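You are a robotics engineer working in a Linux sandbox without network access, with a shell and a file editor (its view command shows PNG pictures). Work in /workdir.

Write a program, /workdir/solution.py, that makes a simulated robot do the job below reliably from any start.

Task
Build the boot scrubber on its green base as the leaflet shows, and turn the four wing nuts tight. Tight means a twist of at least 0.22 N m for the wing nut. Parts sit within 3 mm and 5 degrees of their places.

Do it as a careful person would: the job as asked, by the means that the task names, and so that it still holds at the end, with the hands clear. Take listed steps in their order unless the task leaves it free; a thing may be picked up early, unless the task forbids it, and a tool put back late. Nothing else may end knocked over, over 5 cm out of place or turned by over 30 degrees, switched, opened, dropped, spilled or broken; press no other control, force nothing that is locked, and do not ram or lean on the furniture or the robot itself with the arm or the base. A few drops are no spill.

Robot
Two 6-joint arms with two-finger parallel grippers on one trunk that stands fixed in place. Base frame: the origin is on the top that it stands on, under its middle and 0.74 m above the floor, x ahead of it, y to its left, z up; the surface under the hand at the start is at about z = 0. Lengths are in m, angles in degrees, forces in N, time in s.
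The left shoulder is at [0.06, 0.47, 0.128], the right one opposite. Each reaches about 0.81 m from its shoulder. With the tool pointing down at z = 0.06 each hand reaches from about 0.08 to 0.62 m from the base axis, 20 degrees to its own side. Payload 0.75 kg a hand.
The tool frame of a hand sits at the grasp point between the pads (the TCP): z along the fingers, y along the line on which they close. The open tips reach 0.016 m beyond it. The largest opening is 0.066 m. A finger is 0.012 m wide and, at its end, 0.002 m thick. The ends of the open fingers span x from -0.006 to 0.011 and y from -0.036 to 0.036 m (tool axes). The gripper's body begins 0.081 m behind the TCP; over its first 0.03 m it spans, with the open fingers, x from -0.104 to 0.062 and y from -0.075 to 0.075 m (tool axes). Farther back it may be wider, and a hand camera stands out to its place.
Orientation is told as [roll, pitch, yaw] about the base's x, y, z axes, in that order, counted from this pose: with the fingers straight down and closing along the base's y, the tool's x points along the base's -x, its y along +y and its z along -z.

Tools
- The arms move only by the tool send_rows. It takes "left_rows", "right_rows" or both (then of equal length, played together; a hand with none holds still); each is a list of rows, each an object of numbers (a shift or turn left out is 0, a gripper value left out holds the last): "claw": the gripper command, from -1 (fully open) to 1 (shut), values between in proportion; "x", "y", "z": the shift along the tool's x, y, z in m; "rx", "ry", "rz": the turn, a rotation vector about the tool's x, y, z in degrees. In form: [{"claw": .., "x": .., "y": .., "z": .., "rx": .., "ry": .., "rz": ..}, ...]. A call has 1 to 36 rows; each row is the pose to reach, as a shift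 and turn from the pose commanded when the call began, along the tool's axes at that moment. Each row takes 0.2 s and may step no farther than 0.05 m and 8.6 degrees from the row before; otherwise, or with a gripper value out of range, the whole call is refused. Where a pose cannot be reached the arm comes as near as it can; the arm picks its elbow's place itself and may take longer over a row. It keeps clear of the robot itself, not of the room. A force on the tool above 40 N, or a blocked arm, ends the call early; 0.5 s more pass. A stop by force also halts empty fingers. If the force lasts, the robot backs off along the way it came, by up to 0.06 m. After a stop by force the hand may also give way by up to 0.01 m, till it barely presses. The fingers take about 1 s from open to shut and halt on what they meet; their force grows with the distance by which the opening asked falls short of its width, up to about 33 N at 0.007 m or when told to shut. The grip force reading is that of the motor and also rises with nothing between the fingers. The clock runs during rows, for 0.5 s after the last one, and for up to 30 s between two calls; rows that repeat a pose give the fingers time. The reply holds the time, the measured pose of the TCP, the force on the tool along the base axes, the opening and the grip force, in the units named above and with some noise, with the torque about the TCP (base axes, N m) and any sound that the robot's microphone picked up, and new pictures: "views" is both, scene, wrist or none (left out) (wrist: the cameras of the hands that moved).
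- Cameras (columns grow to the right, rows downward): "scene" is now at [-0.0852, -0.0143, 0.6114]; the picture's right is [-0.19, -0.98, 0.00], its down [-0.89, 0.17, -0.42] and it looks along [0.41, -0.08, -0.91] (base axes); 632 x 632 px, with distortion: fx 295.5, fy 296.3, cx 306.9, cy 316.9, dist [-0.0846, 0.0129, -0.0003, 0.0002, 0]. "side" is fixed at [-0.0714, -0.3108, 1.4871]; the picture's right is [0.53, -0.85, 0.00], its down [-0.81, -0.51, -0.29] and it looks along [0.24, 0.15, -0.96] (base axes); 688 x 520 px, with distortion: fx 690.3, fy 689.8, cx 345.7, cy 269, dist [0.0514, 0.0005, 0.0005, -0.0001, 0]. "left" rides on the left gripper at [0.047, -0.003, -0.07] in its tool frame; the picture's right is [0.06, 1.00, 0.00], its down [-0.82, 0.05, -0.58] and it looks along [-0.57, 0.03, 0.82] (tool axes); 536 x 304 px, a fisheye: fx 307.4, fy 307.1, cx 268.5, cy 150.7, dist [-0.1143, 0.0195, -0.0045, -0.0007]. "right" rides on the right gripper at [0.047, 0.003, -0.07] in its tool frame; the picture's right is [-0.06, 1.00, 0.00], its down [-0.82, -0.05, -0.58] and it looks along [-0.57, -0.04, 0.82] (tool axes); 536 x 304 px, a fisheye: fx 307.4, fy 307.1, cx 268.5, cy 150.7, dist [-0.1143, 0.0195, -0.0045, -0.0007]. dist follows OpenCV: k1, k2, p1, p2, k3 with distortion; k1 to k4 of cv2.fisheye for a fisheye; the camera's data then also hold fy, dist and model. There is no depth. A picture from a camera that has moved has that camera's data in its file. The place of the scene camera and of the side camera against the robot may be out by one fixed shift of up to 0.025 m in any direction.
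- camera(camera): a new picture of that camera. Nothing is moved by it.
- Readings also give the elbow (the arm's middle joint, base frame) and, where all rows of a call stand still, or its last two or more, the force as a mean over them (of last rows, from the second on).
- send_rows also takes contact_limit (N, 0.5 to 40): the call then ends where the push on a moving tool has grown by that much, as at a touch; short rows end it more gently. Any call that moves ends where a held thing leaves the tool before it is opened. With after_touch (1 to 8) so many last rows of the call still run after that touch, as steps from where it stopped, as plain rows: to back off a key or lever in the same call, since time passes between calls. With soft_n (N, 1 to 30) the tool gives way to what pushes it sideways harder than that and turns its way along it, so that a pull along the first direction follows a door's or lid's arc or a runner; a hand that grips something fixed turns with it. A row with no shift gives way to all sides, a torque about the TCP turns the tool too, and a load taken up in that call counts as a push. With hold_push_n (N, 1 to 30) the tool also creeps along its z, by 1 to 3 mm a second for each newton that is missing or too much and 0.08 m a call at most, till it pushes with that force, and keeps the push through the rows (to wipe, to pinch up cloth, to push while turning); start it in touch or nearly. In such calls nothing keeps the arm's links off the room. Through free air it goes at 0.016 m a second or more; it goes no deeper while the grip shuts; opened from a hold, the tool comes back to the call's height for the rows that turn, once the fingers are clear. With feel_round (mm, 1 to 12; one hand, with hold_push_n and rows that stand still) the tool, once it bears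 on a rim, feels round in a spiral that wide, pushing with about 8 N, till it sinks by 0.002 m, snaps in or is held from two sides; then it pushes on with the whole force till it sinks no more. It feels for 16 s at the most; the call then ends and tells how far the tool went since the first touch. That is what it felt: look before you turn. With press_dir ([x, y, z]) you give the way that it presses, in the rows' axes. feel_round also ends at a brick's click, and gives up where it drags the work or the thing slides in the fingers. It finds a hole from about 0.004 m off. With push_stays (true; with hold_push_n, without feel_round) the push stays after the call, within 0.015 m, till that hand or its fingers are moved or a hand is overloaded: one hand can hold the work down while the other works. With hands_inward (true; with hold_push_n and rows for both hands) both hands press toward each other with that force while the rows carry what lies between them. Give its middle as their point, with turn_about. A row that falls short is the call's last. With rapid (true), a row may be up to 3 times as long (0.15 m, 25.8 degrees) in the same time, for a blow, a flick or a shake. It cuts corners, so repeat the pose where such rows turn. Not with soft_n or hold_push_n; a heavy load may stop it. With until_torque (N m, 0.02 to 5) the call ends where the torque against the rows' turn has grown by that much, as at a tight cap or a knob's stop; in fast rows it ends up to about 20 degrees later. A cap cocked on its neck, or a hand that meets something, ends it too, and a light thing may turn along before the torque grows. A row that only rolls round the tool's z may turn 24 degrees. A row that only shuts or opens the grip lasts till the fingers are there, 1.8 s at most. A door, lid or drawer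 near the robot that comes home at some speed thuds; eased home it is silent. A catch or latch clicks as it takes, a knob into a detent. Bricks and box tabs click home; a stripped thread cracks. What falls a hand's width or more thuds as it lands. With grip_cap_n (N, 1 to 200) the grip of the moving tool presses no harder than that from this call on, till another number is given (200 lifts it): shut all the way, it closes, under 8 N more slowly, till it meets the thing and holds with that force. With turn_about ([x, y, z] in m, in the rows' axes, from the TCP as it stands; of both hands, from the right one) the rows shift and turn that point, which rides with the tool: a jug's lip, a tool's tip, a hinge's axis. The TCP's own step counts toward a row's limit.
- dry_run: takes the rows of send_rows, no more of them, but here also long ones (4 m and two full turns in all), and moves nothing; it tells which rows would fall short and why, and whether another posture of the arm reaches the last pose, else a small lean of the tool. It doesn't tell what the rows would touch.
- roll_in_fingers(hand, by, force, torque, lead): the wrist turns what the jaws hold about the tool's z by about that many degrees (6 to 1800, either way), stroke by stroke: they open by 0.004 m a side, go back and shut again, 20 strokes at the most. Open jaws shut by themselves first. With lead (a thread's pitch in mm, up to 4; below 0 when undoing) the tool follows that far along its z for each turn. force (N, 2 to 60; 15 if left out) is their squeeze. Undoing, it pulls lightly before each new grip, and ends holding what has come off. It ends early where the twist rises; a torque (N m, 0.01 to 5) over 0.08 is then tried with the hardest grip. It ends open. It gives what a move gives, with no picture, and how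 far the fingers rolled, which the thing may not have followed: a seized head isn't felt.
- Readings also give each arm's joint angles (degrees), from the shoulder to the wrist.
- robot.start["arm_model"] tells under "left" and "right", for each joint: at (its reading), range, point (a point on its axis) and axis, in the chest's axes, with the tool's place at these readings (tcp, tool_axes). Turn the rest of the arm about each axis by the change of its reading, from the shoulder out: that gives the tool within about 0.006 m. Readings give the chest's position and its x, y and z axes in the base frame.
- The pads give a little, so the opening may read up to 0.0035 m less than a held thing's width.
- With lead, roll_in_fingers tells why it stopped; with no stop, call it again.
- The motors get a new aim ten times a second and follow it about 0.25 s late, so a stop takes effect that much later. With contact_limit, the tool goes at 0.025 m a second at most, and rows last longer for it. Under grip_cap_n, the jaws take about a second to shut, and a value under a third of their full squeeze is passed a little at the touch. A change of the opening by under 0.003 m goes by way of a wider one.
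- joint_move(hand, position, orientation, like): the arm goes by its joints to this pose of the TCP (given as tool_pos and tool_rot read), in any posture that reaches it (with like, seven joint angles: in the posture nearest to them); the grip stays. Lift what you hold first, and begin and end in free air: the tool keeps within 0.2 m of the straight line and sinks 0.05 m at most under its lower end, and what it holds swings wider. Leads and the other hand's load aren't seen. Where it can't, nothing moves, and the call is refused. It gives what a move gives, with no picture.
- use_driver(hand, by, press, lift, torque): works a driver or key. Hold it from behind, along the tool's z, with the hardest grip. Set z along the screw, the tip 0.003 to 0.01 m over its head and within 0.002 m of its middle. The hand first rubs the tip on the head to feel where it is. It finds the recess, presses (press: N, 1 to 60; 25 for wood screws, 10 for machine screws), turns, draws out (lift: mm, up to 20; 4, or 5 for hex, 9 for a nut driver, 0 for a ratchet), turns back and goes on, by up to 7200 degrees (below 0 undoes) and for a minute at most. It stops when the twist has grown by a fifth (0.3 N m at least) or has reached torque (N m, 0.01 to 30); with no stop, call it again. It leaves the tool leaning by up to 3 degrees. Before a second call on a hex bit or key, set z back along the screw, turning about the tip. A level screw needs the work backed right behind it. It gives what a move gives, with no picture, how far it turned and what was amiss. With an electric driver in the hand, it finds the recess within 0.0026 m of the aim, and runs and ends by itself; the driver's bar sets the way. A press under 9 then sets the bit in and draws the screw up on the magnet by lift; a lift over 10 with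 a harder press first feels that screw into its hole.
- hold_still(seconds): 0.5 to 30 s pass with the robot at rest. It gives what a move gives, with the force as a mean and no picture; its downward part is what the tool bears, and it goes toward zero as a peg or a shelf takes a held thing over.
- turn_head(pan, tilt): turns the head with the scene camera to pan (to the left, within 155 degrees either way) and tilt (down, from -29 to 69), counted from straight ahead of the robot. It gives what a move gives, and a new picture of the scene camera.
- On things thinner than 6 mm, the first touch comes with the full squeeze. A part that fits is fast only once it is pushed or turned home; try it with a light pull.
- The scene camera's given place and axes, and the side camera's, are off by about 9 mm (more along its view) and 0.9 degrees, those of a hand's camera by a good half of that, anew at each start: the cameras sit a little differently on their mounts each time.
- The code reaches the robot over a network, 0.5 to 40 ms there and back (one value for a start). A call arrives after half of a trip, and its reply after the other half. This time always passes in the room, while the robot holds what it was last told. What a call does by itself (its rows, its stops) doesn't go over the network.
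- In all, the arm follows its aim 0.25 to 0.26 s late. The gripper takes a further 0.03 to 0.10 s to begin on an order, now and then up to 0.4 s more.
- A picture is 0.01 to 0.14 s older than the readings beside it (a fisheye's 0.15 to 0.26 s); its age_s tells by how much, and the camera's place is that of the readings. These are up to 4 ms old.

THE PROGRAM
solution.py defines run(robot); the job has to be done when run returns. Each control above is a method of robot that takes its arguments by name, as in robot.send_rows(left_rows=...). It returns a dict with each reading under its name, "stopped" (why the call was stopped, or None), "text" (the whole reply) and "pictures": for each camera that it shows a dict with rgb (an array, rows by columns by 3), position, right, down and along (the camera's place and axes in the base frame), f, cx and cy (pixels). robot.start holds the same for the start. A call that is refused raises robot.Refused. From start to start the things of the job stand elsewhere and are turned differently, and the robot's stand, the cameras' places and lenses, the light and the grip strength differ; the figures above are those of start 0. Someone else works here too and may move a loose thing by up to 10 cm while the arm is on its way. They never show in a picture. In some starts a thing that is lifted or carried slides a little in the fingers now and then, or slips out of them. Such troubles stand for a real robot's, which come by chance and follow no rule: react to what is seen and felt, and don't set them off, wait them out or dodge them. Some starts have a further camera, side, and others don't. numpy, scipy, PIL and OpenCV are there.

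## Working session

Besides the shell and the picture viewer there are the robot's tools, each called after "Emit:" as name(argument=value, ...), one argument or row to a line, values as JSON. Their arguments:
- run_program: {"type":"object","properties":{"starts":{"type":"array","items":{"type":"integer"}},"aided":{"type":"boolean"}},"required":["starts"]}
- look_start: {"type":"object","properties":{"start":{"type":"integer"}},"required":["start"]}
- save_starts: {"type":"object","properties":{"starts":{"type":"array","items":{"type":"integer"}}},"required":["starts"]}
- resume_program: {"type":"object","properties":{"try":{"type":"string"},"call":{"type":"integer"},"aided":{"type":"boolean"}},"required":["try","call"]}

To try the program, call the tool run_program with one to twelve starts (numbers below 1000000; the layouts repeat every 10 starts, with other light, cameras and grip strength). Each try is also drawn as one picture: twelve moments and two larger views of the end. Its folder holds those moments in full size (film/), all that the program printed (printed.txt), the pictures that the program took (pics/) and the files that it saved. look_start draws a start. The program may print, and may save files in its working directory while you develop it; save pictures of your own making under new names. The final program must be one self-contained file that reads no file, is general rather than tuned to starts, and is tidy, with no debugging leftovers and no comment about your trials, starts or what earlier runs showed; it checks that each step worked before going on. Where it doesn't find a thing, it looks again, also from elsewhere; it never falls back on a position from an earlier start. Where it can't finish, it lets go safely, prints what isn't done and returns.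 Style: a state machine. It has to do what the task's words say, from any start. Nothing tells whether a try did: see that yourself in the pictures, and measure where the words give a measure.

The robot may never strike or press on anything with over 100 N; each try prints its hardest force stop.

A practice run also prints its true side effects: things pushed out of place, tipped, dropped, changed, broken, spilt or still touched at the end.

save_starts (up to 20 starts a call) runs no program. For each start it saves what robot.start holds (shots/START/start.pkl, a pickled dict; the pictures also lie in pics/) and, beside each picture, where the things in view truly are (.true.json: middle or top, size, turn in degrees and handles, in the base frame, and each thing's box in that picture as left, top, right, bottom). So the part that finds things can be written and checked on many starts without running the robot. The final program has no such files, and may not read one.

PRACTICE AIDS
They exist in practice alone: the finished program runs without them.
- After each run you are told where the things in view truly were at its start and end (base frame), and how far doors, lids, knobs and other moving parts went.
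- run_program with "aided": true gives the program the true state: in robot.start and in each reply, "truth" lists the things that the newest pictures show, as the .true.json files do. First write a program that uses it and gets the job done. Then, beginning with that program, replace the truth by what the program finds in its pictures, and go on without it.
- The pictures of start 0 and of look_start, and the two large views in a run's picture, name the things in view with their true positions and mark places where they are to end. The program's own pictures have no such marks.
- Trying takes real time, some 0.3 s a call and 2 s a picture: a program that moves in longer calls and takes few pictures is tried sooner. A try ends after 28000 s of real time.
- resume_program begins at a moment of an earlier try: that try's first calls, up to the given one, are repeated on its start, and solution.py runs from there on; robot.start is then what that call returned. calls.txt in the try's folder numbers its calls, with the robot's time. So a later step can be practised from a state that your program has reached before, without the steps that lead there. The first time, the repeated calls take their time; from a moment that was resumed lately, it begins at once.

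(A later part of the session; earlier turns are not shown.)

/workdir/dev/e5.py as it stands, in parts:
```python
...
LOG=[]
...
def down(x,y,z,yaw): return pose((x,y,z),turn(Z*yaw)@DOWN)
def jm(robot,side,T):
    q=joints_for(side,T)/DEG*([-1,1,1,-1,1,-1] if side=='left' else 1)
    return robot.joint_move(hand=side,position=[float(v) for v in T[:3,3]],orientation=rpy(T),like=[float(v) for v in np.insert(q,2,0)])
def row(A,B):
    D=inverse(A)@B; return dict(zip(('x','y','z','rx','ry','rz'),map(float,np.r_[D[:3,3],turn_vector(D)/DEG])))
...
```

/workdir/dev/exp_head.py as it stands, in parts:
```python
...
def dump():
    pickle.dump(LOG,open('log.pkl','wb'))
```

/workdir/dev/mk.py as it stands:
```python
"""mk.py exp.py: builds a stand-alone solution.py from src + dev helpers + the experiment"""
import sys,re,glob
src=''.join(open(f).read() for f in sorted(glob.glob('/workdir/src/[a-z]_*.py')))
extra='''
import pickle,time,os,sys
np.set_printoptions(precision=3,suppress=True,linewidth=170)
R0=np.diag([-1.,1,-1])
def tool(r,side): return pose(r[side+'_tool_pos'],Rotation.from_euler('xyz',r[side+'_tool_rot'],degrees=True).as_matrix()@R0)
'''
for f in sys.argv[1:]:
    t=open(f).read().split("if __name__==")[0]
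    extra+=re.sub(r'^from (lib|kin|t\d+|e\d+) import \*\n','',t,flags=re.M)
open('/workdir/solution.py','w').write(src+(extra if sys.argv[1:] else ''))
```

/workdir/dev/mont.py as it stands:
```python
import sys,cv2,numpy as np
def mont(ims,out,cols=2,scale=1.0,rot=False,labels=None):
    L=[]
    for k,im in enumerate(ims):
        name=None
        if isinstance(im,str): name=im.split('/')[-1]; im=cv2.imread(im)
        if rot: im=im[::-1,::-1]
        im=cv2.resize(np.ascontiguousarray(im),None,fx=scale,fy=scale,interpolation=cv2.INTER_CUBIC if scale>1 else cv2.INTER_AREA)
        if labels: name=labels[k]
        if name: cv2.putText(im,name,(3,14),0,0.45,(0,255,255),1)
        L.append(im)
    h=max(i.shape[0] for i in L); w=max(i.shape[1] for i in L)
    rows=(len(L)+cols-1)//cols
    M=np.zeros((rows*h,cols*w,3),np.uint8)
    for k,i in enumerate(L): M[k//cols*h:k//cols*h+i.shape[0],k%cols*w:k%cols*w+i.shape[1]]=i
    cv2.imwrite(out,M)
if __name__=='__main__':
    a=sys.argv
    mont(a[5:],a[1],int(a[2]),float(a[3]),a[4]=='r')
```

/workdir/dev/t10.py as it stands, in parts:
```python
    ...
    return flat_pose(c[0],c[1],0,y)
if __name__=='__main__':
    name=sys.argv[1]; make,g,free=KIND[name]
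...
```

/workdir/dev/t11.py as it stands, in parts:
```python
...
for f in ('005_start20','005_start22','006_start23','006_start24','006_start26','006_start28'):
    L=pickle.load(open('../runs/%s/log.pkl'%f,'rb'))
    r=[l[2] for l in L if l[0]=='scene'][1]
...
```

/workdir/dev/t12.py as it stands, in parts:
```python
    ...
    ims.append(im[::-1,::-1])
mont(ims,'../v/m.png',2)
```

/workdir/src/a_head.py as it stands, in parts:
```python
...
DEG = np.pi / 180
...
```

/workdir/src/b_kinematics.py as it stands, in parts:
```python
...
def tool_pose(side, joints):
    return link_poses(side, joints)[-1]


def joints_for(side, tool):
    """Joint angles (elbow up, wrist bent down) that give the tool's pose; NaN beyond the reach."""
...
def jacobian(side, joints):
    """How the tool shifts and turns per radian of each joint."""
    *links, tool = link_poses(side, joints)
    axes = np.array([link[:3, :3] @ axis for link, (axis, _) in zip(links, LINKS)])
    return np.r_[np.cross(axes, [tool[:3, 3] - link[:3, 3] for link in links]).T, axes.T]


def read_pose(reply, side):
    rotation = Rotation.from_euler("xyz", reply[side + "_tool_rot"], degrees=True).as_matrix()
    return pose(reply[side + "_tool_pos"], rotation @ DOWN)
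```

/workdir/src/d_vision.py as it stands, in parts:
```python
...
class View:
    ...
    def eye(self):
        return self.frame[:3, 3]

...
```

```bash
cd /workdir/dev; python3 -c "import matplotlib; print(matplotlib.__version__)"; cat > t13.py <<'EOF'
from lib import *
def plot(series,W=780,H=200):
    ims=[]
    for name,curves in series:
        im=np.full((H,W,3),255,np.uint8); lo=min(c.min() for c in curves); hi=max(c.max() for c in curves)
        for c,col in zip(curves,((0,0,255),(255,0,0),(0,150,0))):
            p=np.c_[np.linspace(5,W-5,len(c)),H-5-(c-lo)/(hi-lo+1e-9)*(H-10)].astype(np.int32); cv2.polylines(im,[p],False,col,1,cv2.LINE_AA)
            for a in p: cv2.circle(im,tuple(map(int,a)),1,col,-1)
        cv2.putText(im,'%s %.2f..%.2f'%(name,lo,hi),(5,15),0,.5,(0,0,0)); im[-1]=0; im[:,-1]=0; ims.append(im)
    return ims
if __name__=='__main__':
  for run in ('007_start21','007_start22'):
    L=pickle.load(open('../runs/%s/log.pkl'%run,'rb'))
    for side in ('left','right'):
        C=np.array([l[1][side] for l in L])/DEG; Q=np.array([joints_for(side,read_pose(l[2],side)) for l in L])/DEG
        tag=np.array([l[0] for l in L]); lag=C-Q; dq=np.diff(Q,axis=0,prepend=Q[:1])
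        print(run,side,'creep',abs(dq[tag=='hold']).mean(0),abs(dq[tag=='hold']).max(0))
        for a in range(3):
            s=slice(91*a+1,91*a+91); st=(tag[s]=='step')
            f=lambda sg,fn:np.array([fn(lag[s][st&(sg*dq[s][:,j]>0.06),j]) for j in range(6)])
            print('  half',(f(1,np.mean)-f(-1,np.mean))/2,'mid',(f(1,np.mean)+f(-1,np.mean))/2,'sd',(f(1,np.std)+f(-1,np.std))/2)
    if run[-1]=='1':
        s=slice(0,91); mont(plot(sum([[('q%d'%j,[C[s,j],Q[s,j]]),('lag',[lag[s,j]])] for j in range(6)],[])),'../v/m.png',2)
EOF
python3 t13.py
```

```text
007_start21 left creep [0.026 0.048 0.086 0.031 0.057 0.042] [0.106 0.219 0.244 0.364 0.292 0.183]
  half [0.269 0.555 0.355 0.113 0.035 0.162] mid [ 0.042 -0.924 -0.569 -0.013  0.013  0.058] sd [0.081 0.125 0.237 0.128 0.161 0.209]
  half [ 0.268  0.491 -0.04   0.105 -0.038  0.203] mid [ 0.013 -1.295 -0.524 -0.048  0.052 -0.001] sd [0.086 0.452 0.4   0.149 0.332 0.135]
  half [0.256 0.362 0.375 0.126 0.058 0.186] mid [ 0.005 -0.671 -0.491  0.043  0.021 -0.028] sd [0.167 0.145 0.203 0.147 0.144 0.187]
007_start21 right creep [0.031 0.044 0.082 0.036 0.056 0.033] [0.142 0.224 0.273 0.269 0.246 0.132]
  half [0.233 0.486 0.333 0.066 0.013 0.194] mid [ 0.007 -0.907 -0.618  0.01   0.05   0.005] sd [0.086 0.17  0.18  0.123 0.174 0.169]
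  half [0.513 0.149 0.021 0.134 0.032 0.177] mid [-0.151 -0.417 -0.048  0.159  0.054 -0.185] sd [0.36  0.62  0.501 0.186 0.312 0.359]
  half [0.201 0.416 0.394 0.118 0.108 0.171] mid [ 0.026 -0.59  -0.579  0.07  -0.002  0.018] sd [0.099 0.104 0.153 0.115 0.134 0.205]
007_start22 left creep [0.026 0.046 0.074 0.022 0.057 0.032] [0.083 0.223 0.423 0.134 0.222 0.093]
  half [0.285 0.48  0.319 0.111 0.007 0.192] mid [ 0.045 -0.948 -0.483  0.023  0.062  0.029] sd [0.072 0.294 0.261 0.128 0.188 0.166]
  half [ 0.29   0.224 -0.048  0.089 -0.008  0.231] mid [-0.01  -1.076 -0.55  -0.014  0.058 -0.007] sd [0.098 0.536 0.389 0.124 0.308 0.129]
  half [0.263 0.405 0.409 0.094 0.066 0.184] mid [ 0.005 -0.674 -0.506  0.033  0.01   0.005] sd [0.16  0.145 0.168 0.099 0.149 0.219]
007_start22 right creep [0.035 0.049 0.09  0.039 0.062 0.045] [0.134 0.218 0.247 0.292 0.358 0.26 ]
  half [0.33  0.503 0.333 0.124 0.084 0.246] mid [ 0.008 -0.916 -0.621 -0.019  0.019  0.05 ] sd [0.088 0.201 0.263 0.124 0.168 0.224]
  half [ 0.417  0.405  0.047  0.097 -0.019  0.253] mid [-0.076 -1.164 -0.272 -0.024 -0.029  0.037] sd [0.129 0.509 0.404 0.14  0.27  0.178]
  half [0.327 0.404 0.414 0.114 0.097 0.175] mid [ 0.026 -0.61  -0.525  0.063  0.02  -0.035] sd [0.13  0.169 0.276 0.126 0.146 0.244]Traceback (most recent call last):
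  File "<string>", line 1, in <module>
    import matplotlib; print(matplotlib.__version__)
    ^^^^^^^^^^^^^^^^^
ModuleNotFoundError: No module named 'matplotlib'
```

View /workdir/v/m.png

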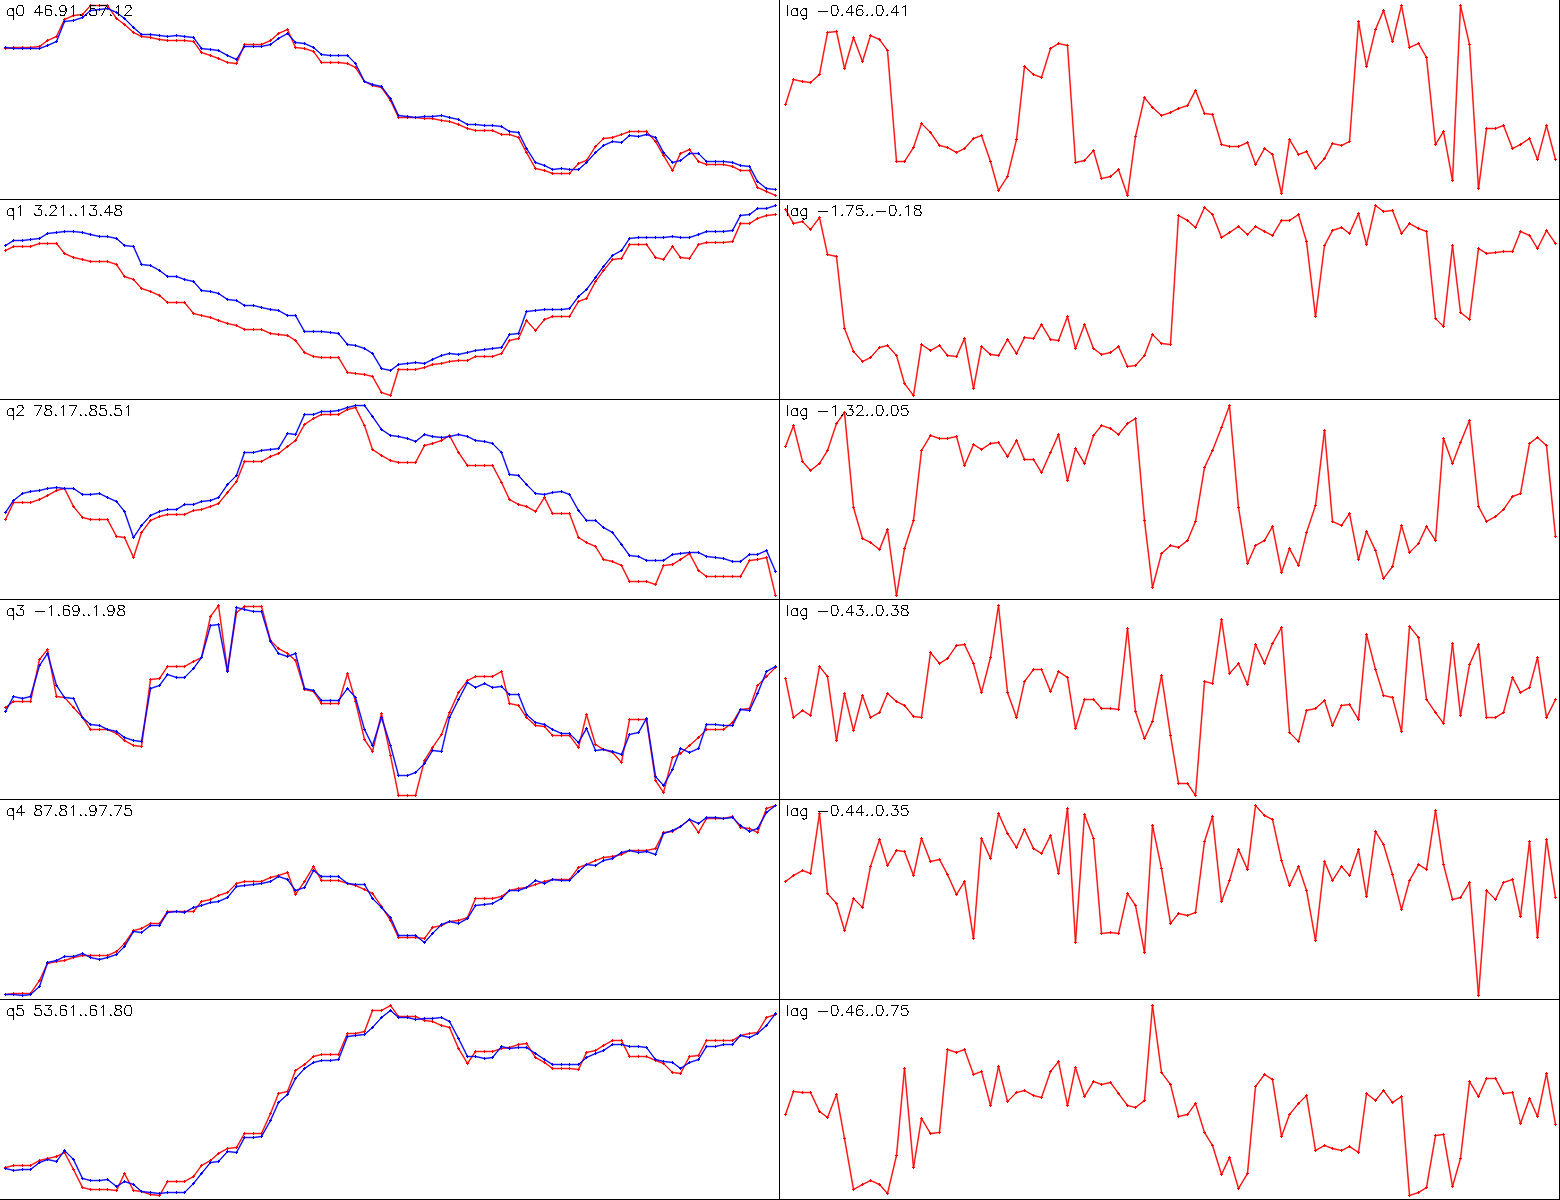

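```bash
cd /workdir/dev; cat > t14.py <<'EOF'
from lib import *
np.set_printoptions(precision=2,suppress=True,linewidth=200,formatter={'float':lambda x:'%5.2f'%x})
L=pickle.load(open('../runs/007_start21/log.pkl','rb')); side='right'
print(L[1][2]['text'])
for k in list(range(46,68))+list(range(96,112)):
    l=L[k]; Q=lambda l:joints_for(side,read_pose(l[2],side))/DEG
    print(k,l[0][0],'%.1f'%(l[2]['time_s']-L[k-1][2]['time_s']),'dc',(l[1][side]-L[k-1][1][side])/DEG,'dq',Q(l)-Q(L[k-1]),'lag',l[1][side]/DEG-Q(l),'%.0f'%Q(l)[2],[x for x in l[2] if 'reach' in x])
EOF
python3 t14.py
```

```text
time_s: 2.9
left_tool_pos: [0.3009, 0.1317, 0.1846]
left_tool_rot: [2.0, 1.4, -0.1]
left_wrist_force: [3.6, -3.6, 1.9]
left_wrist_torque: [0.06, 0.04, -0.01]
left_opening: 0.0659
left_gripper_force: 0.0
left_joint angles: [54.5, 12.8, 0.0, 81.7, 0.0, 88.0, 54.4]
left_elbow: [0.132, 0.3691, 0.4069]
right_tool_pos: [0.2981, -0.1312, 0.1923]
right_tool_rot: [-0.9, 0.9, 0.1]
right_wrist_force: [0.6, 0.3, 1.3]
right_wrist_torque: [-0.01, -0.08, 0.01]
right_opening: 0.0659
right_gripper_force: 0.1
right_joint angles: [54.8, 11.7, 0.0, 81.7, 0.2, 87.9, 54.6]
right_elbow: [0.1289, -0.373, 0.41]
left joints allow a turn about the tool's z of: [230.0, -120.0]
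right joints allow a turn about the tool's z of: [120.0, -230.0]
chest position: [0.0001, -0.0, 0.1277]
chest axes: [[1.0, 0.0, 0.0], [0.0, 1.0, 0.0], [0.0, 0.0, 1.0]]
head pan, tilt: [8.5, 56.0]
46 s 1.1 dc [-0.88  1.39 -0.07 -0.77 -0.88 -0.50] dq [-0.90  0.33 -0.05 -0.56 -0.93 -0.30] lag [-0.06 -0.27 -0.98 -0.38 -0.10  0.04] 84 []
47 h 1.0 dc [ 0.00  0.00  0.00  0.00  0.00  0.00] dq [-0.01  0.04 -0.05 -0.00  0.01 -0.01] lag [-0.05 -0.31 -0.93 -0.38 -0.12  0.05] 84 []
48 h 3.5 dc [ 0.00  0.00  0.00  0.00  0.00  0.00] dq [-0.07  0.06 -0.14  0.05 -0.01 -0.07] lag [ 0.02 -0.37 -0.79 -0.43 -0.10  0.12] 84 []
49 s 1.2 dc [-0.07  0.12  0.66  0.67 -0.05 -0.15] dq [ 0.03 -0.04  0.27  0.18 -0.35  0.03] lag [-0.09 -0.21 -0.40  0.05  0.19 -0.06] 84 []
50 s 1.1 dc [-0.00  0.16  0.06  0.24  0.55 -0.08] dq [ 0.00  0.21 -0.06  0.25  0.44  0.01] lag [-0.09 -0.26 -0.28  0.05  0.30 -0.14] 84 []
51 s 1.1 dc [-0.09  0.03  0.11  0.25  0.15 -0.14] dq [ 0.04  0.22 -0.05 -0.03  0.50  0.04] lag [-0.23 -0.45 -0.12  0.32 -0.05 -0.33] 84 []
52 s 1.2 dc [-0.09  0.13  0.19  0.43  0.21 -0.07] dq [-0.08  0.09  0.03  0.66  0.12 -0.18] lag [-0.24 -0.41  0.05  0.09  0.03 -0.22] 84 []
53 s 1.1 dc [-0.13  0.02 -0.65  0.38  0.05 -0.92] dq [-0.13 -0.04  0.09  0.34 -0.08 -0.73] lag [-0.24 -0.36 -0.69  0.13  0.16 -0.42] 84 []
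54 s 1.2 dc [-0.23  0.00 -0.49  0.24  0.14 -0.65] dq [-0.25  0.07 -0.09  0.33  0.22 -0.75] lag [-0.22 -0.42 -1.10  0.04  0.08 -0.32] 84 []
55 s 1.1 dc [-0.10  0.23 -0.00  0.08  1.00  0.54] dq [ 0.00  0.16 -0.13 -0.10  0.73 -0.01] lag [-0.32 -0.36 -0.97  0.22  0.35  0.23] 84 []
56 h 1.0 dc [ 0.00  0.00  0.00  0.00  0.00  0.00] dq [-0.08  0.04 -0.04  0.08  0.04 -0.08] lag [-0.25 -0.40 -0.93  0.13  0.30  0.31] 84 []
57 h 3.5 dc [ 0.00  0.00  0.00  0.00  0.00  0.00] dq [ 0.03  0.03 -0.10 -0.09  0.02  0.03] lag [-0.28 -0.44 -0.83  0.22  0.28  0.28] 84 []
58 s 1.2 dc [-0.22  0.16 -0.65  0.09  0.10  0.09] dq [-0.04  0.04 -0.32  0.02  0.28  0.46] lag [-0.45 -0.31 -1.16  0.29  0.11 -0.09] 84 []
59 s 1.1 dc [-0.01  0.72 -0.69 -0.61  0.30  0.08] dq [-0.26  0.72 -0.86 -0.15  0.40 -0.06] lag [-0.21 -0.31 -0.99 -0.17  0.01  0.05] 83 []
60 s 1.1 dc [-0.14  0.09 -0.19 -0.03  0.09  0.11] dq [-0.07  0.05 -0.06  0.00  0.01  0.03] lag [-0.28 -0.26 -1.11 -0.20  0.09  0.13] 83 []
61 s 1.2 dc [-0.83  0.96 -0.07 -0.25  0.08  0.07] dq [-0.85  1.19 -0.31 -0.38  0.18  0.02] lag [-0.26 -0.49 -0.87 -0.07 -0.01  0.17] 82 []
62 s 1.1 dc [-0.83 -0.54 -0.19 -0.15  0.14 -0.60] dq [-0.75  0.07 -0.38 -0.15  0.34 -0.26] lag [-0.34 -1.10 -0.68 -0.06 -0.22 -0.18] 82 []
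63 s 1.4 dc [-0.12  0.61  0.54 -0.02  0.17 -0.23] dq [-0.17  0.03 -0.01 -0.05 -0.16 -0.26] lag [-0.29 -0.51 -0.13 -0.03  0.11 -0.14] 82 []
64 s 1.1 dc [-0.14  0.16 -0.60 -0.19  0.13 -0.24] dq [-0.21  0.04  0.06 -0.08  0.21 -0.22] lag [-0.23 -0.39 -0.79 -0.13  0.03 -0.16] 82 []
65 h 1.0 dc [ 0.00  0.00  0.00  0.00  0.00  0.00] dq [ 0.01 -0.02  0.03 -0.09 -0.06  0.01] lag [-0.24 -0.37 -0.82 -0.05  0.09 -0.18] 82 []
66 h 3.5 dc [ 0.00  0.00  0.00  0.00  0.00  0.00] dq [-0.02  0.05 -0.09 -0.00  0.04 -0.02] lag [-0.22 -0.42 -0.73 -0.05  0.05 -0.15] 82 []
67 s 1.3 dc [ 0.55  0.79 -0.96 -0.23  0.59 -0.05] dq [ 0.00  0.62 -0.62 -0.17  0.48 -0.02] lag [ 0.33 -0.25 -1.07 -0.11  0.16 -0.19] 81 []
96 s 0.7 dc [-0.15  0.55  0.14  0.21  0.21  0.10] dq [-0.13  0.28  0.34  0.12 -0.13 -0.02] lag [-0.56 -0.22 -0.44  0.17  0.33  0.02] 39 []
97 s 0.7 dc [-0.14  0.88  0.74  0.03  0.05  0.08] dq [-0.21  0.92  0.01  0.12  0.56 -0.02] lag [-0.48 -0.26  0.29  0.09 -0.17  0.12] 39 []
98 s 0.8 dc [-0.85  0.20  0.13  0.52  0.04 -1.21] dq [-0.78  0.54  0.44  0.36  0.04 -1.15] lag [-0.55 -0.60 -0.01  0.25 -0.16  0.06] 40 []
99 s 0.7 dc [-0.16  0.04  0.05  0.13 -0.54 -0.80] dq [-0.14  0.02  0.00  0.07 -0.28 -0.42] lag [-0.57 -0.59  0.04  0.30 -0.42 -0.32] 40 []
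100 s 0.7 dc [ 0.74  0.17  0.40  0.95 -0.05 -0.65] dq [-0.06  0.08  0.08  1.19 -0.32 -0.44] lag [ 0.23 -0.49  0.36  0.06 -0.15 -0.52] 40 []
101 s 1.0 dc [-0.70  0.05 -0.93  0.78 -0.17 -0.15] dq [-0.10  0.04 -0.04  0.37 -0.03 -0.53] lag [-0.37 -0.48 -0.53  0.47 -0.28 -0.15] 40 []
102 h 1.0 dc [ 0.00  0.00  0.00  0.00  0.00  0.00] dq [-0.03  0.00 -0.00  0.09 -0.04 -0.01] lag [-0.34 -0.48 -0.53  0.38 -0.25 -0.13] 40 []
103 h 3.5 dc [ 0.00  0.00  0.00  0.00  0.00  0.00] dq [-0.01  0.07 -0.13 -0.00  0.06 -0.01] lag [-0.33 -0.56 -0.40  0.38 -0.31 -0.13] 40 []
104 s 0.8 dc [-0.75  0.30 -0.03  0.21  0.68 -0.46] dq [-0.22  0.00  0.13  0.34  0.28 -0.35] lag [-0.87 -0.26 -0.56  0.25  0.09 -0.24] 40 []
105 s 0.9 dc [-0.23  0.21 -0.03  0.16  0.76 -0.05] dq [-0.29  0.09  0.04  0.32  0.29 -0.52] lag [-0.81 -0.14 -0.63  0.09  0.56  0.23] 40 []
106 s 0.7 dc [-0.02  0.72 -0.24 -1.20  0.17 -0.15] dq [-0.27  0.50  0.24 -0.85  0.11  0.04] lag [-0.56  0.09 -1.11 -0.27  0.62  0.05] 40 []
107 s 0.8 dc [-0.14  0.23  0.52 -0.24  0.58 -0.17] dq [-0.04  0.25 -0.16 -0.45  0.72 -0.13] lag [-0.66  0.07 -0.43 -0.06  0.48  0.01] 40 []
108 s 0.7 dc [-0.13  0.22  0.13  0.58  0.22 -0.25] dq [-0.09  0.39 -0.33  0.32  0.56 -0.13] lag [-0.70 -0.10  0.02  0.20  0.15 -0.10] 40 []
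109 s 0.7 dc [-0.11  0.19  0.10  0.04  0.29 -0.24] dq [-0.06  0.04  0.03  0.03  0.02 -0.06] lag [-0.75  0.06  0.09  0.21  0.41 -0.28] 40 []
110 s 0.8 dc [-0.14  0.07  0.12 -0.57  0.16 -0.92] dq [-0.19  0.77 -0.11 -0.45  0.97 -1.23] lag [-0.70 -0.64  0.33  0.09 -0.40  0.02] 39 []
111 h 1.0 dc [ 0.00  0.00  0.00  0.00  0.00  0.00] dq [-0.00  0.04 -0.09 -0.00  0.05 -0.00] lag [-0.70 -0.68  0.42  0.09 -0.45  0.03] 39 []
```

```bash
cd /workdir/dev; cat > e6.py <<'EOF'
from e5 import *
def run(robot):
    t=time.time()
    q={}
    for side,s in (('left',1),('right',-1)):
        T=down(0.3,0.13*s,0.2,0)
        r=jm(robot,side,T); q[side]=joints_for(side,T)
    def go(tag,dl,dr,n=1):
        rows={}
        for side,d in (('left',dl),('right',dr)):
            A=tool_pose(side,q[side]); q[side]=q[side]+np.array(d)*DEG; rows[side+'_rows']=[row(A,tool_pose(side,q[side]))]*n
        r=robot.send_rows(**rows); LOG.append((tag,dict(q),r))
    E=np.eye(6)
    for k in range(6): go('zero',0*E[0],0*E[0])
    for k in range(24): go('a',E[4]*.05,E[3]*.05)
    for k in range(12): go('a',-E[4]*.1,-E[3]*.1)
    for k in range(16): go('b',E[0]*.08,E[5]*.08)
    for k in range(20): go('c',E[1]*.1,E[2]*.1)
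    for k in range(8): go('d',E[4]*.6*(-1)**k,E[4]*.6*(-1)**k,3)
    pickle.dump(LOG,open('log.pkl','wb')); print('real',time.time()-t)
EOF
python3 mk.py e5.py e6.py
```

```text
(no output)
```

Emit:
run_program(
  starts=[21],
  aided=true,
)

```text
start 21: the program ran to its end; ended at 69 s after 88 calls; force stops 0; side effects: none; picture: runs/008_start21/film.png
truly, at the start (base frame, m): black sole brush middle [0.148, 0.286, 0.023], turned 95.0 degrees; red sole brush middle [0.165, 0.352, 0.023], turned -83.0 degrees; red sole brush middle [0.53, 0.387, 0.023], turned -26.0 degrees; black sole brush middle [0.3, 0.488, 0.023], turned 154.0 degrees; scraper bar middle [0.394, 0.448, 0.016], turned -92.0 degrees; yellow side brush middle [0.211, -0.095, 0.02], turned -83.0 degrees; cover strip middle [0.281, -0.276, 0.018], turned -94.0 degrees; scraper bar middle [0.446, 0.361, 0.016], turned -90.0 degrees; yellow side brush middle [0.178, -0.195, 0.02], turned -87.0 degrees; cover strip middle [0.277, -0.334, 0.018], turned -94.0 degrees; spacer tube middle [0.53, 0.131, 0.018], turned -151.0 degrees; spacer tube middle [0.393, -0.042, 0.018], turned 160.0 degrees; spacer tube middle [0.444, -0.161, 0.018], turned -4.0 degrees; spacer tube middle [0.433, -0.435, 0.018], turned 7.0 degrees; wing nut middle [0.405, 0.2, 0.01], turned 149.0 degrees; wing nut middle [0.442, 0.072, 0.01], turned -124.0 degrees
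truly, at the end (base frame, m): black sole brush middle [0.148, 0.286, 0.023], turned 95.0 degrees; red sole brush middle [0.165, 0.352, 0.023], turned -83.0 degrees; red sole brush middle [0.53, 0.387, 0.023], turned -26.0 degrees; black sole brush middle [0.3, 0.488, 0.023], turned 154.0 degrees; scraper bar middle [0.394, 0.448, 0.016], turned -92.0 degrees; yellow side brush middle [0.211, -0.095, 0.02], turned -83.0 degrees; cover strip middle [0.281, -0.276, 0.018], turned -94.0 degrees; scraper bar middle [0.446, 0.361, 0.016], turned -90.0 degrees; yellow side brush middle [0.178, -0.195, 0.02], turned -87.0 degrees; cover strip middle [0.277, -0.334, 0.018], turned -94.0 degrees; spacer tube middle [0.53, 0.131, 0.018], turned -151.0 degrees; spacer tube middle [0.393, -0.042, 0.018], turned 160.0 degrees; spacer tube middle [0.444, -0.161, 0.018], turned -4.0 degrees; spacer tube middle [0.433, -0.435, 0.018], turned 7.0 degrees; wing nut middle [0.405, 0.2, 0.01], turned 149.0 degrees; wing nut middle [0.442, 0.072, 0.01], turned -124.0 degrees
real 67.0033757686615
```

```bash
cd /workdir/dev; cat > t14.py <<'EOF'
from t13 import *
L=pickle.load(open(sorted(glob.glob('../runs/*/log.pkl'))[-1],'rb'))
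S=[]
for j in range(6):
  for side in ('left','right'):
    C=np.array([l[1][side] for l in L])/DEG; Q=np.array([joints_for(side,read_pose(l[2],side)) for l in L])/DEG
    S.append((side+' q%d'%j,[C[:,j],Q[:,j]]))
mont(plot(S,700,170),'../v/m.png',2)
EOF
python3 t14.py
```

```text
(no output)
```

View /workdir/v/m.png

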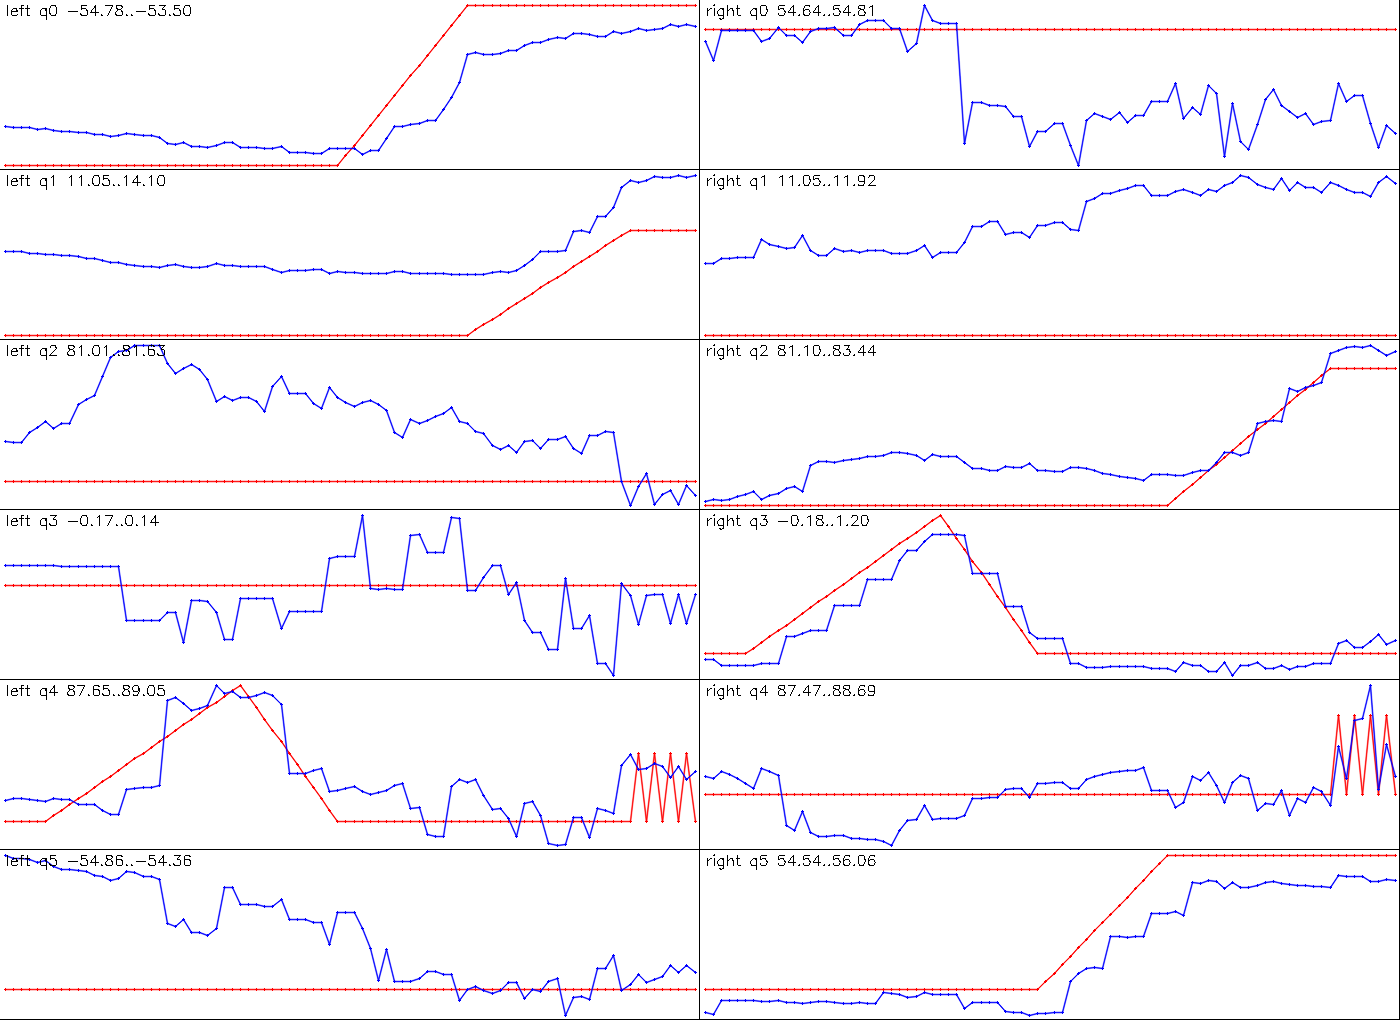

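```bash
cd /workdir/dev; cat > t14.py <<'EOF'
from t13 import *
L=pickle.load(open(sorted(glob.glob('../runs/*/log.pkl'))[-1],'rb'))
S=[]
KP=np.array([43,265,227,10,37,10.4])*DEG
for j in range(6):
  for side in ('left','right'):
    C=np.array([l[1][side] for l in L])/DEG; Q=np.array([joints_for(side,read_pose(l[2],side)) for l in L])/DEG
    T=np.array([jacobian(side,q*DEG).T@np.r_[l[2][side+'_wrist_force'],l[2][side+'_wrist_torque']] for q,l in zip(Q,L)])
    lag=C[:,j]-Q[:,j]; a,b=np.polyfit(lag,T[:,j],1)
    print(side,j,round(a,2),round(b,2),np.corrcoef(lag,T[:,j])[0,1].round(2))
    S.append((side+' q%d'%j,[lag-lag.mean(),-(T[:,j]-T[:,j].mean())/KP[j]]))
mont(plot(S,700,170),'../v/m.png',2)
EOF
python3 t14.py
```

```text
left 0 -0.32 -0.01 -0.33
right 0 0.82 -0.05 0.18
left 1 -0.25 -0.21 -0.26
right 1 -0.19 -0.31 -0.1
left 2 1.5 0.35 0.25
right 2 -1.52 -0.63 -0.58
left 3 -0.07 0.01 -0.03
right 3 -0.29 0.02 -0.32
left 4 -1.61 -0.19 -0.59
right 4 -0.56 0.05 -0.27
left 5 -0.14 -0.0 -0.59
right 5 -0.07 0.0 -0.26
```

View /workdir/v/m.png

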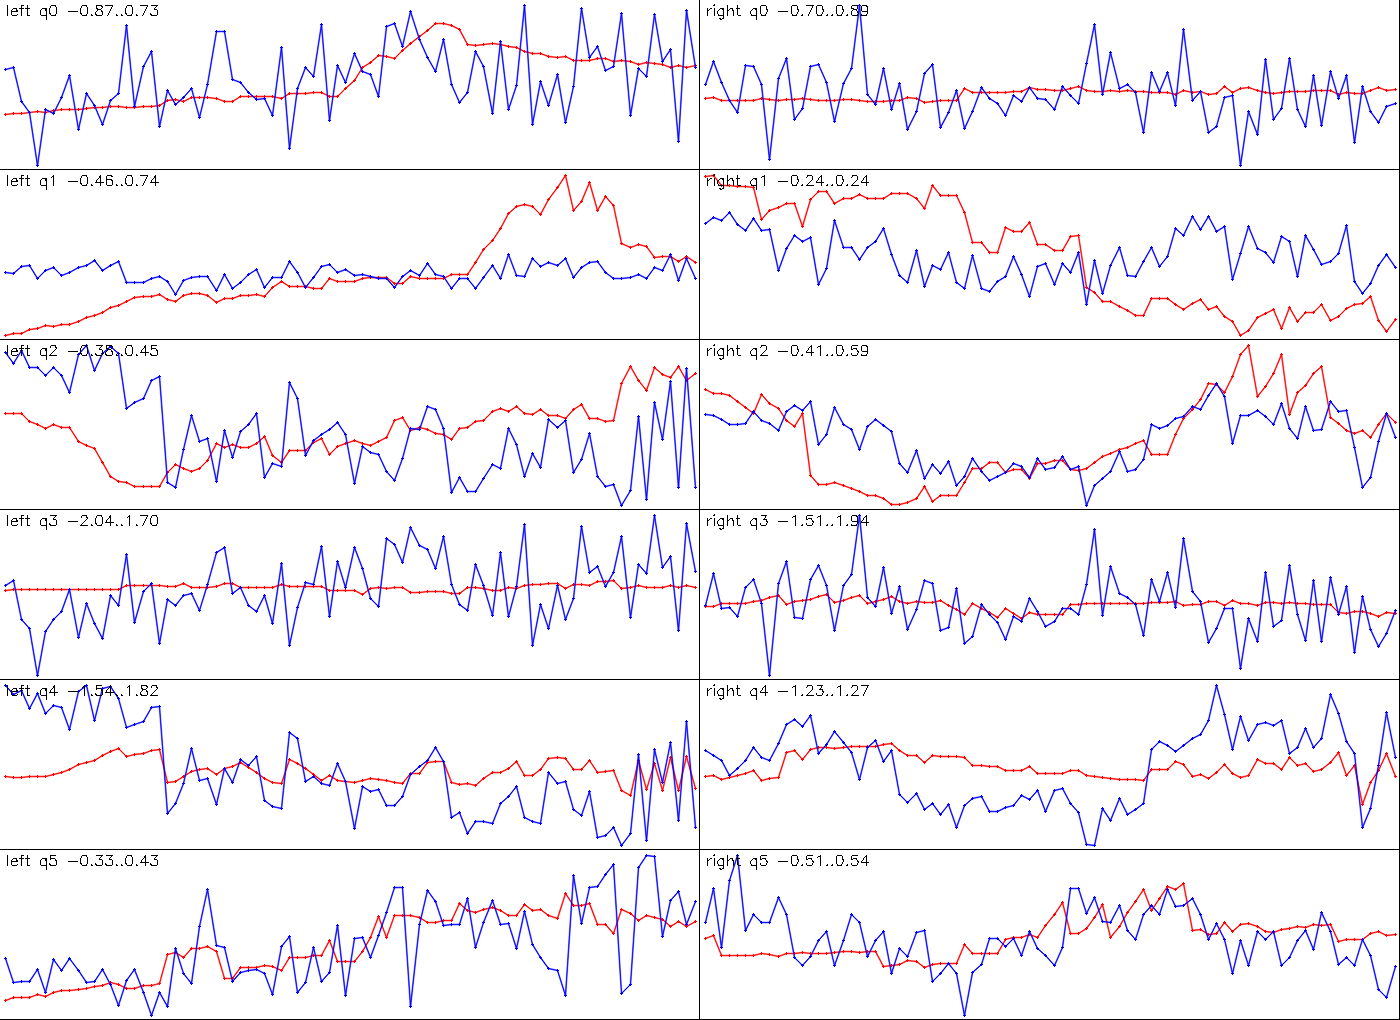

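```bash
cd /workdir/dev; cat > e6.py <<'EOF'
from e5 import *
def run(robot):
    t=time.time()
    q={}
    for side,s in (('left',1),('right',-1)):
        T=down(0.3,0.13*s,0.2,0)
        r=jm(robot,side,T); q[side]=joints_for(side,T)
    def go(tag,dl):
        side='left'; q[side]=q[side]+np.array(dl)*DEG
        r=jm(robot,side,tool_pose(side,q[side])); LOG.append((tag,dict(q),r))
    E=np.eye(6)
    for k in range(3): go('zero',0*E[0])
    for k in range(16): go('a',(E[4]+E[3]+E[5])*.05)
    for k in range(10): go('a',-(E[4]+E[3]+E[5])*.1)
    for k in range(16): go('b',(E[0]+E[1]+E[2])*.1)
    for k in range(16): go('b',-(E[0]+E[1]+E[2])*.1)
    for k in range(6): go('d',E[4]*.6*(-1)**k)
    print(r['text'])
    pickle.dump(LOG,open('log.pkl','wb')); print('real',time.time()-t)
EOF
python3 mk.py e5.py e6.py
```

```text
(no output)
```

Emit:
run_program(
  starts=[21],
  aided=true,
)

```text
start 21: the program ran to its end; ended at 51 s after 69 calls; force stops 0; side effects: none; picture: runs/009_start21/film.png
truly, at the start (base frame, m): black sole brush middle [0.148, 0.286, 0.023], turned 95.0 degrees; red sole brush middle [0.165, 0.352, 0.023], turned -83.0 degrees; red sole brush middle [0.53, 0.387, 0.023], turned -26.0 degrees; black sole brush middle [0.3, 0.488, 0.023], turned 154.0 degrees; scraper bar middle [0.394, 0.448, 0.016], turned -92.0 degrees; yellow side brush middle [0.211, -0.095, 0.02], turned -83.0 degrees; cover strip middle [0.281, -0.276, 0.018], turned -94.0 degrees; scraper bar middle [0.446, 0.361, 0.016], turned -90.0 degrees; yellow side brush middle [0.178, -0.195, 0.02], turned -87.0 degrees; cover strip middle [0.277, -0.334, 0.018], turned -94.0 degrees; spacer tube middle [0.53, 0.131, 0.018], turned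 -151.0 degrees; spacer tube middle [0.393, -0.042, 0.018], turned 160.0 degrees; spacer tube middle [0.444, -0.161, 0.018], turned -4.0 degrees; spacer tube middle [0.433, -0.435, 0.018], turned 7.0 degrees; wing nut middle [0.405, 0.2, 0.01], turned 149.0 degrees; wing nut middle [0.442, 0.072, 0.01], turned -124.0 degrees
truly, at the end (base frame, m): black sole brush middle [0.148, 0.286, 0.023], turned 95.0 degrees; red sole brush middle [0.165, 0.352, 0.023], turned -83.0 degrees; red sole brush middle [0.53, 0.387, 0.023], turned -26.0 degrees; black sole brush middle [0.3, 0.488, 0.023], turned 154.0 degrees; scraper bar middle [0.394, 0.448, 0.016], turned -92.0 degrees; yellow side brush middle [0.211, -0.095, 0.02], turned -83.0 degrees; cover strip middle [0.281, -0.276, 0.018], turned -94.0 degrees; scraper bar middle [0.446, 0.361, 0.016], turned -90.0 degrees; yellow side brush middle [0.178, -0.195, 0.02], turned -87.0 degrees; cover strip middle [0.277, -0.334, 0.018], turned -94.0 degrees; spacer tube middle [0.53, 0.131, 0.018], turned -151.0 degrees; spacer tube middle [0.393, -0.042, 0.018], turned 160.0 degrees; spacer tube middle [0.444, -0.161, 0.018], turned -4.0 degrees; spacer tube middle [0.433, -0.435, 0.018], turned 7.0 degrees; wing nut middle [0.405, 0.2, 0.01], turned 149.0 degrees; wing nut middle [0.442, 0.072, 0.01], turned -124.0 degrees
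time_s: 1.9
left_tool_pos: [0.3024, 0.1308, 0.1876]
left_tool_rot: [1.6, 1.1, -0.1]
left_wrist_force: [5.1, -3.7, 1.1]
left_wrist_torque: [0.04, 0.0, -0.04]
left_opening: 0.0659
left_gripper_force: 0.1
left_joint angles: [54.5, 12.8, 0.0, 81.1, 0.0, 88.1, 54.3]
left_elbow: [0.132, 0.3691, 0.4069]
right_tool_pos: [0.3, -0.1302, 0.1973]
right_tool_rot: [-0.5, 0.3, 0.2]
right_wrist_force: [0.0, 0.1, 1.9]
right_wrist_torque: [-0.03, 0.08, 0.06]
right_opening: 0.0659
right_gripper_force: 0.1
right_joint angles: [54.8, 11.5, 0.0, 80.9, 0.0, 88.1, 54.5]
right_elbow: [0.128, -0.373, 0.4099]
chest position: [0.0001, -0.0, 0.1277]
chest axes: [[1.0, 0.0, 0.0], [0.0, 1.0, 0.0], [0.0, 0.0, 1.0]]
head pan, tilt: [8.5, 56.0]
real 34.51294255256653
```

```bash
cd /workdir/dev; cat > t14.py <<'EOF'
from t13 import *
L=pickle.load(open(sorted(glob.glob('../runs/*/log.pkl'))[-1],'rb'))
S=[]
for j in range(6):
  for side in ('left',):
    C=np.array([l[1][side] for l in L])/DEG; Q=np.array([joints_for(side,read_pose(l[2],side)) for l in L])/DEG
    S.append((side+' q%d'%j,[C[:,j],Q[:,j]]))
mont(plot(S,600,170),'../v/m.png',2); print(np.diff([l[2]['time_s'] for l in L]))
EOF
python3 t14.py
```

```text
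[0.7 0.7 0.8 0.7 0.7 0.8 0.7 0.8 0.7 0.7 0.8 0.7 0.7 0.8 0.7 0.7 0.8 0.7 0.7 0.8 0.7 0.7 0.8 0.7 0.7 0.8 0.7 0.7 0.8 0.7 0.7 0.8 0.7 0.8 0.7 0.7 0.8 0.7 0.7 0.8 0.7 0.7
 0.8 0.7 0.8 0.7 0.7 0.8 0.7 0.7 0.8 0.7 0.7 0.8 0.7 0.7 0.8 0.7 0.7 0.8 0.7 0.8 0.7 0.8 0.7 0.7]
```

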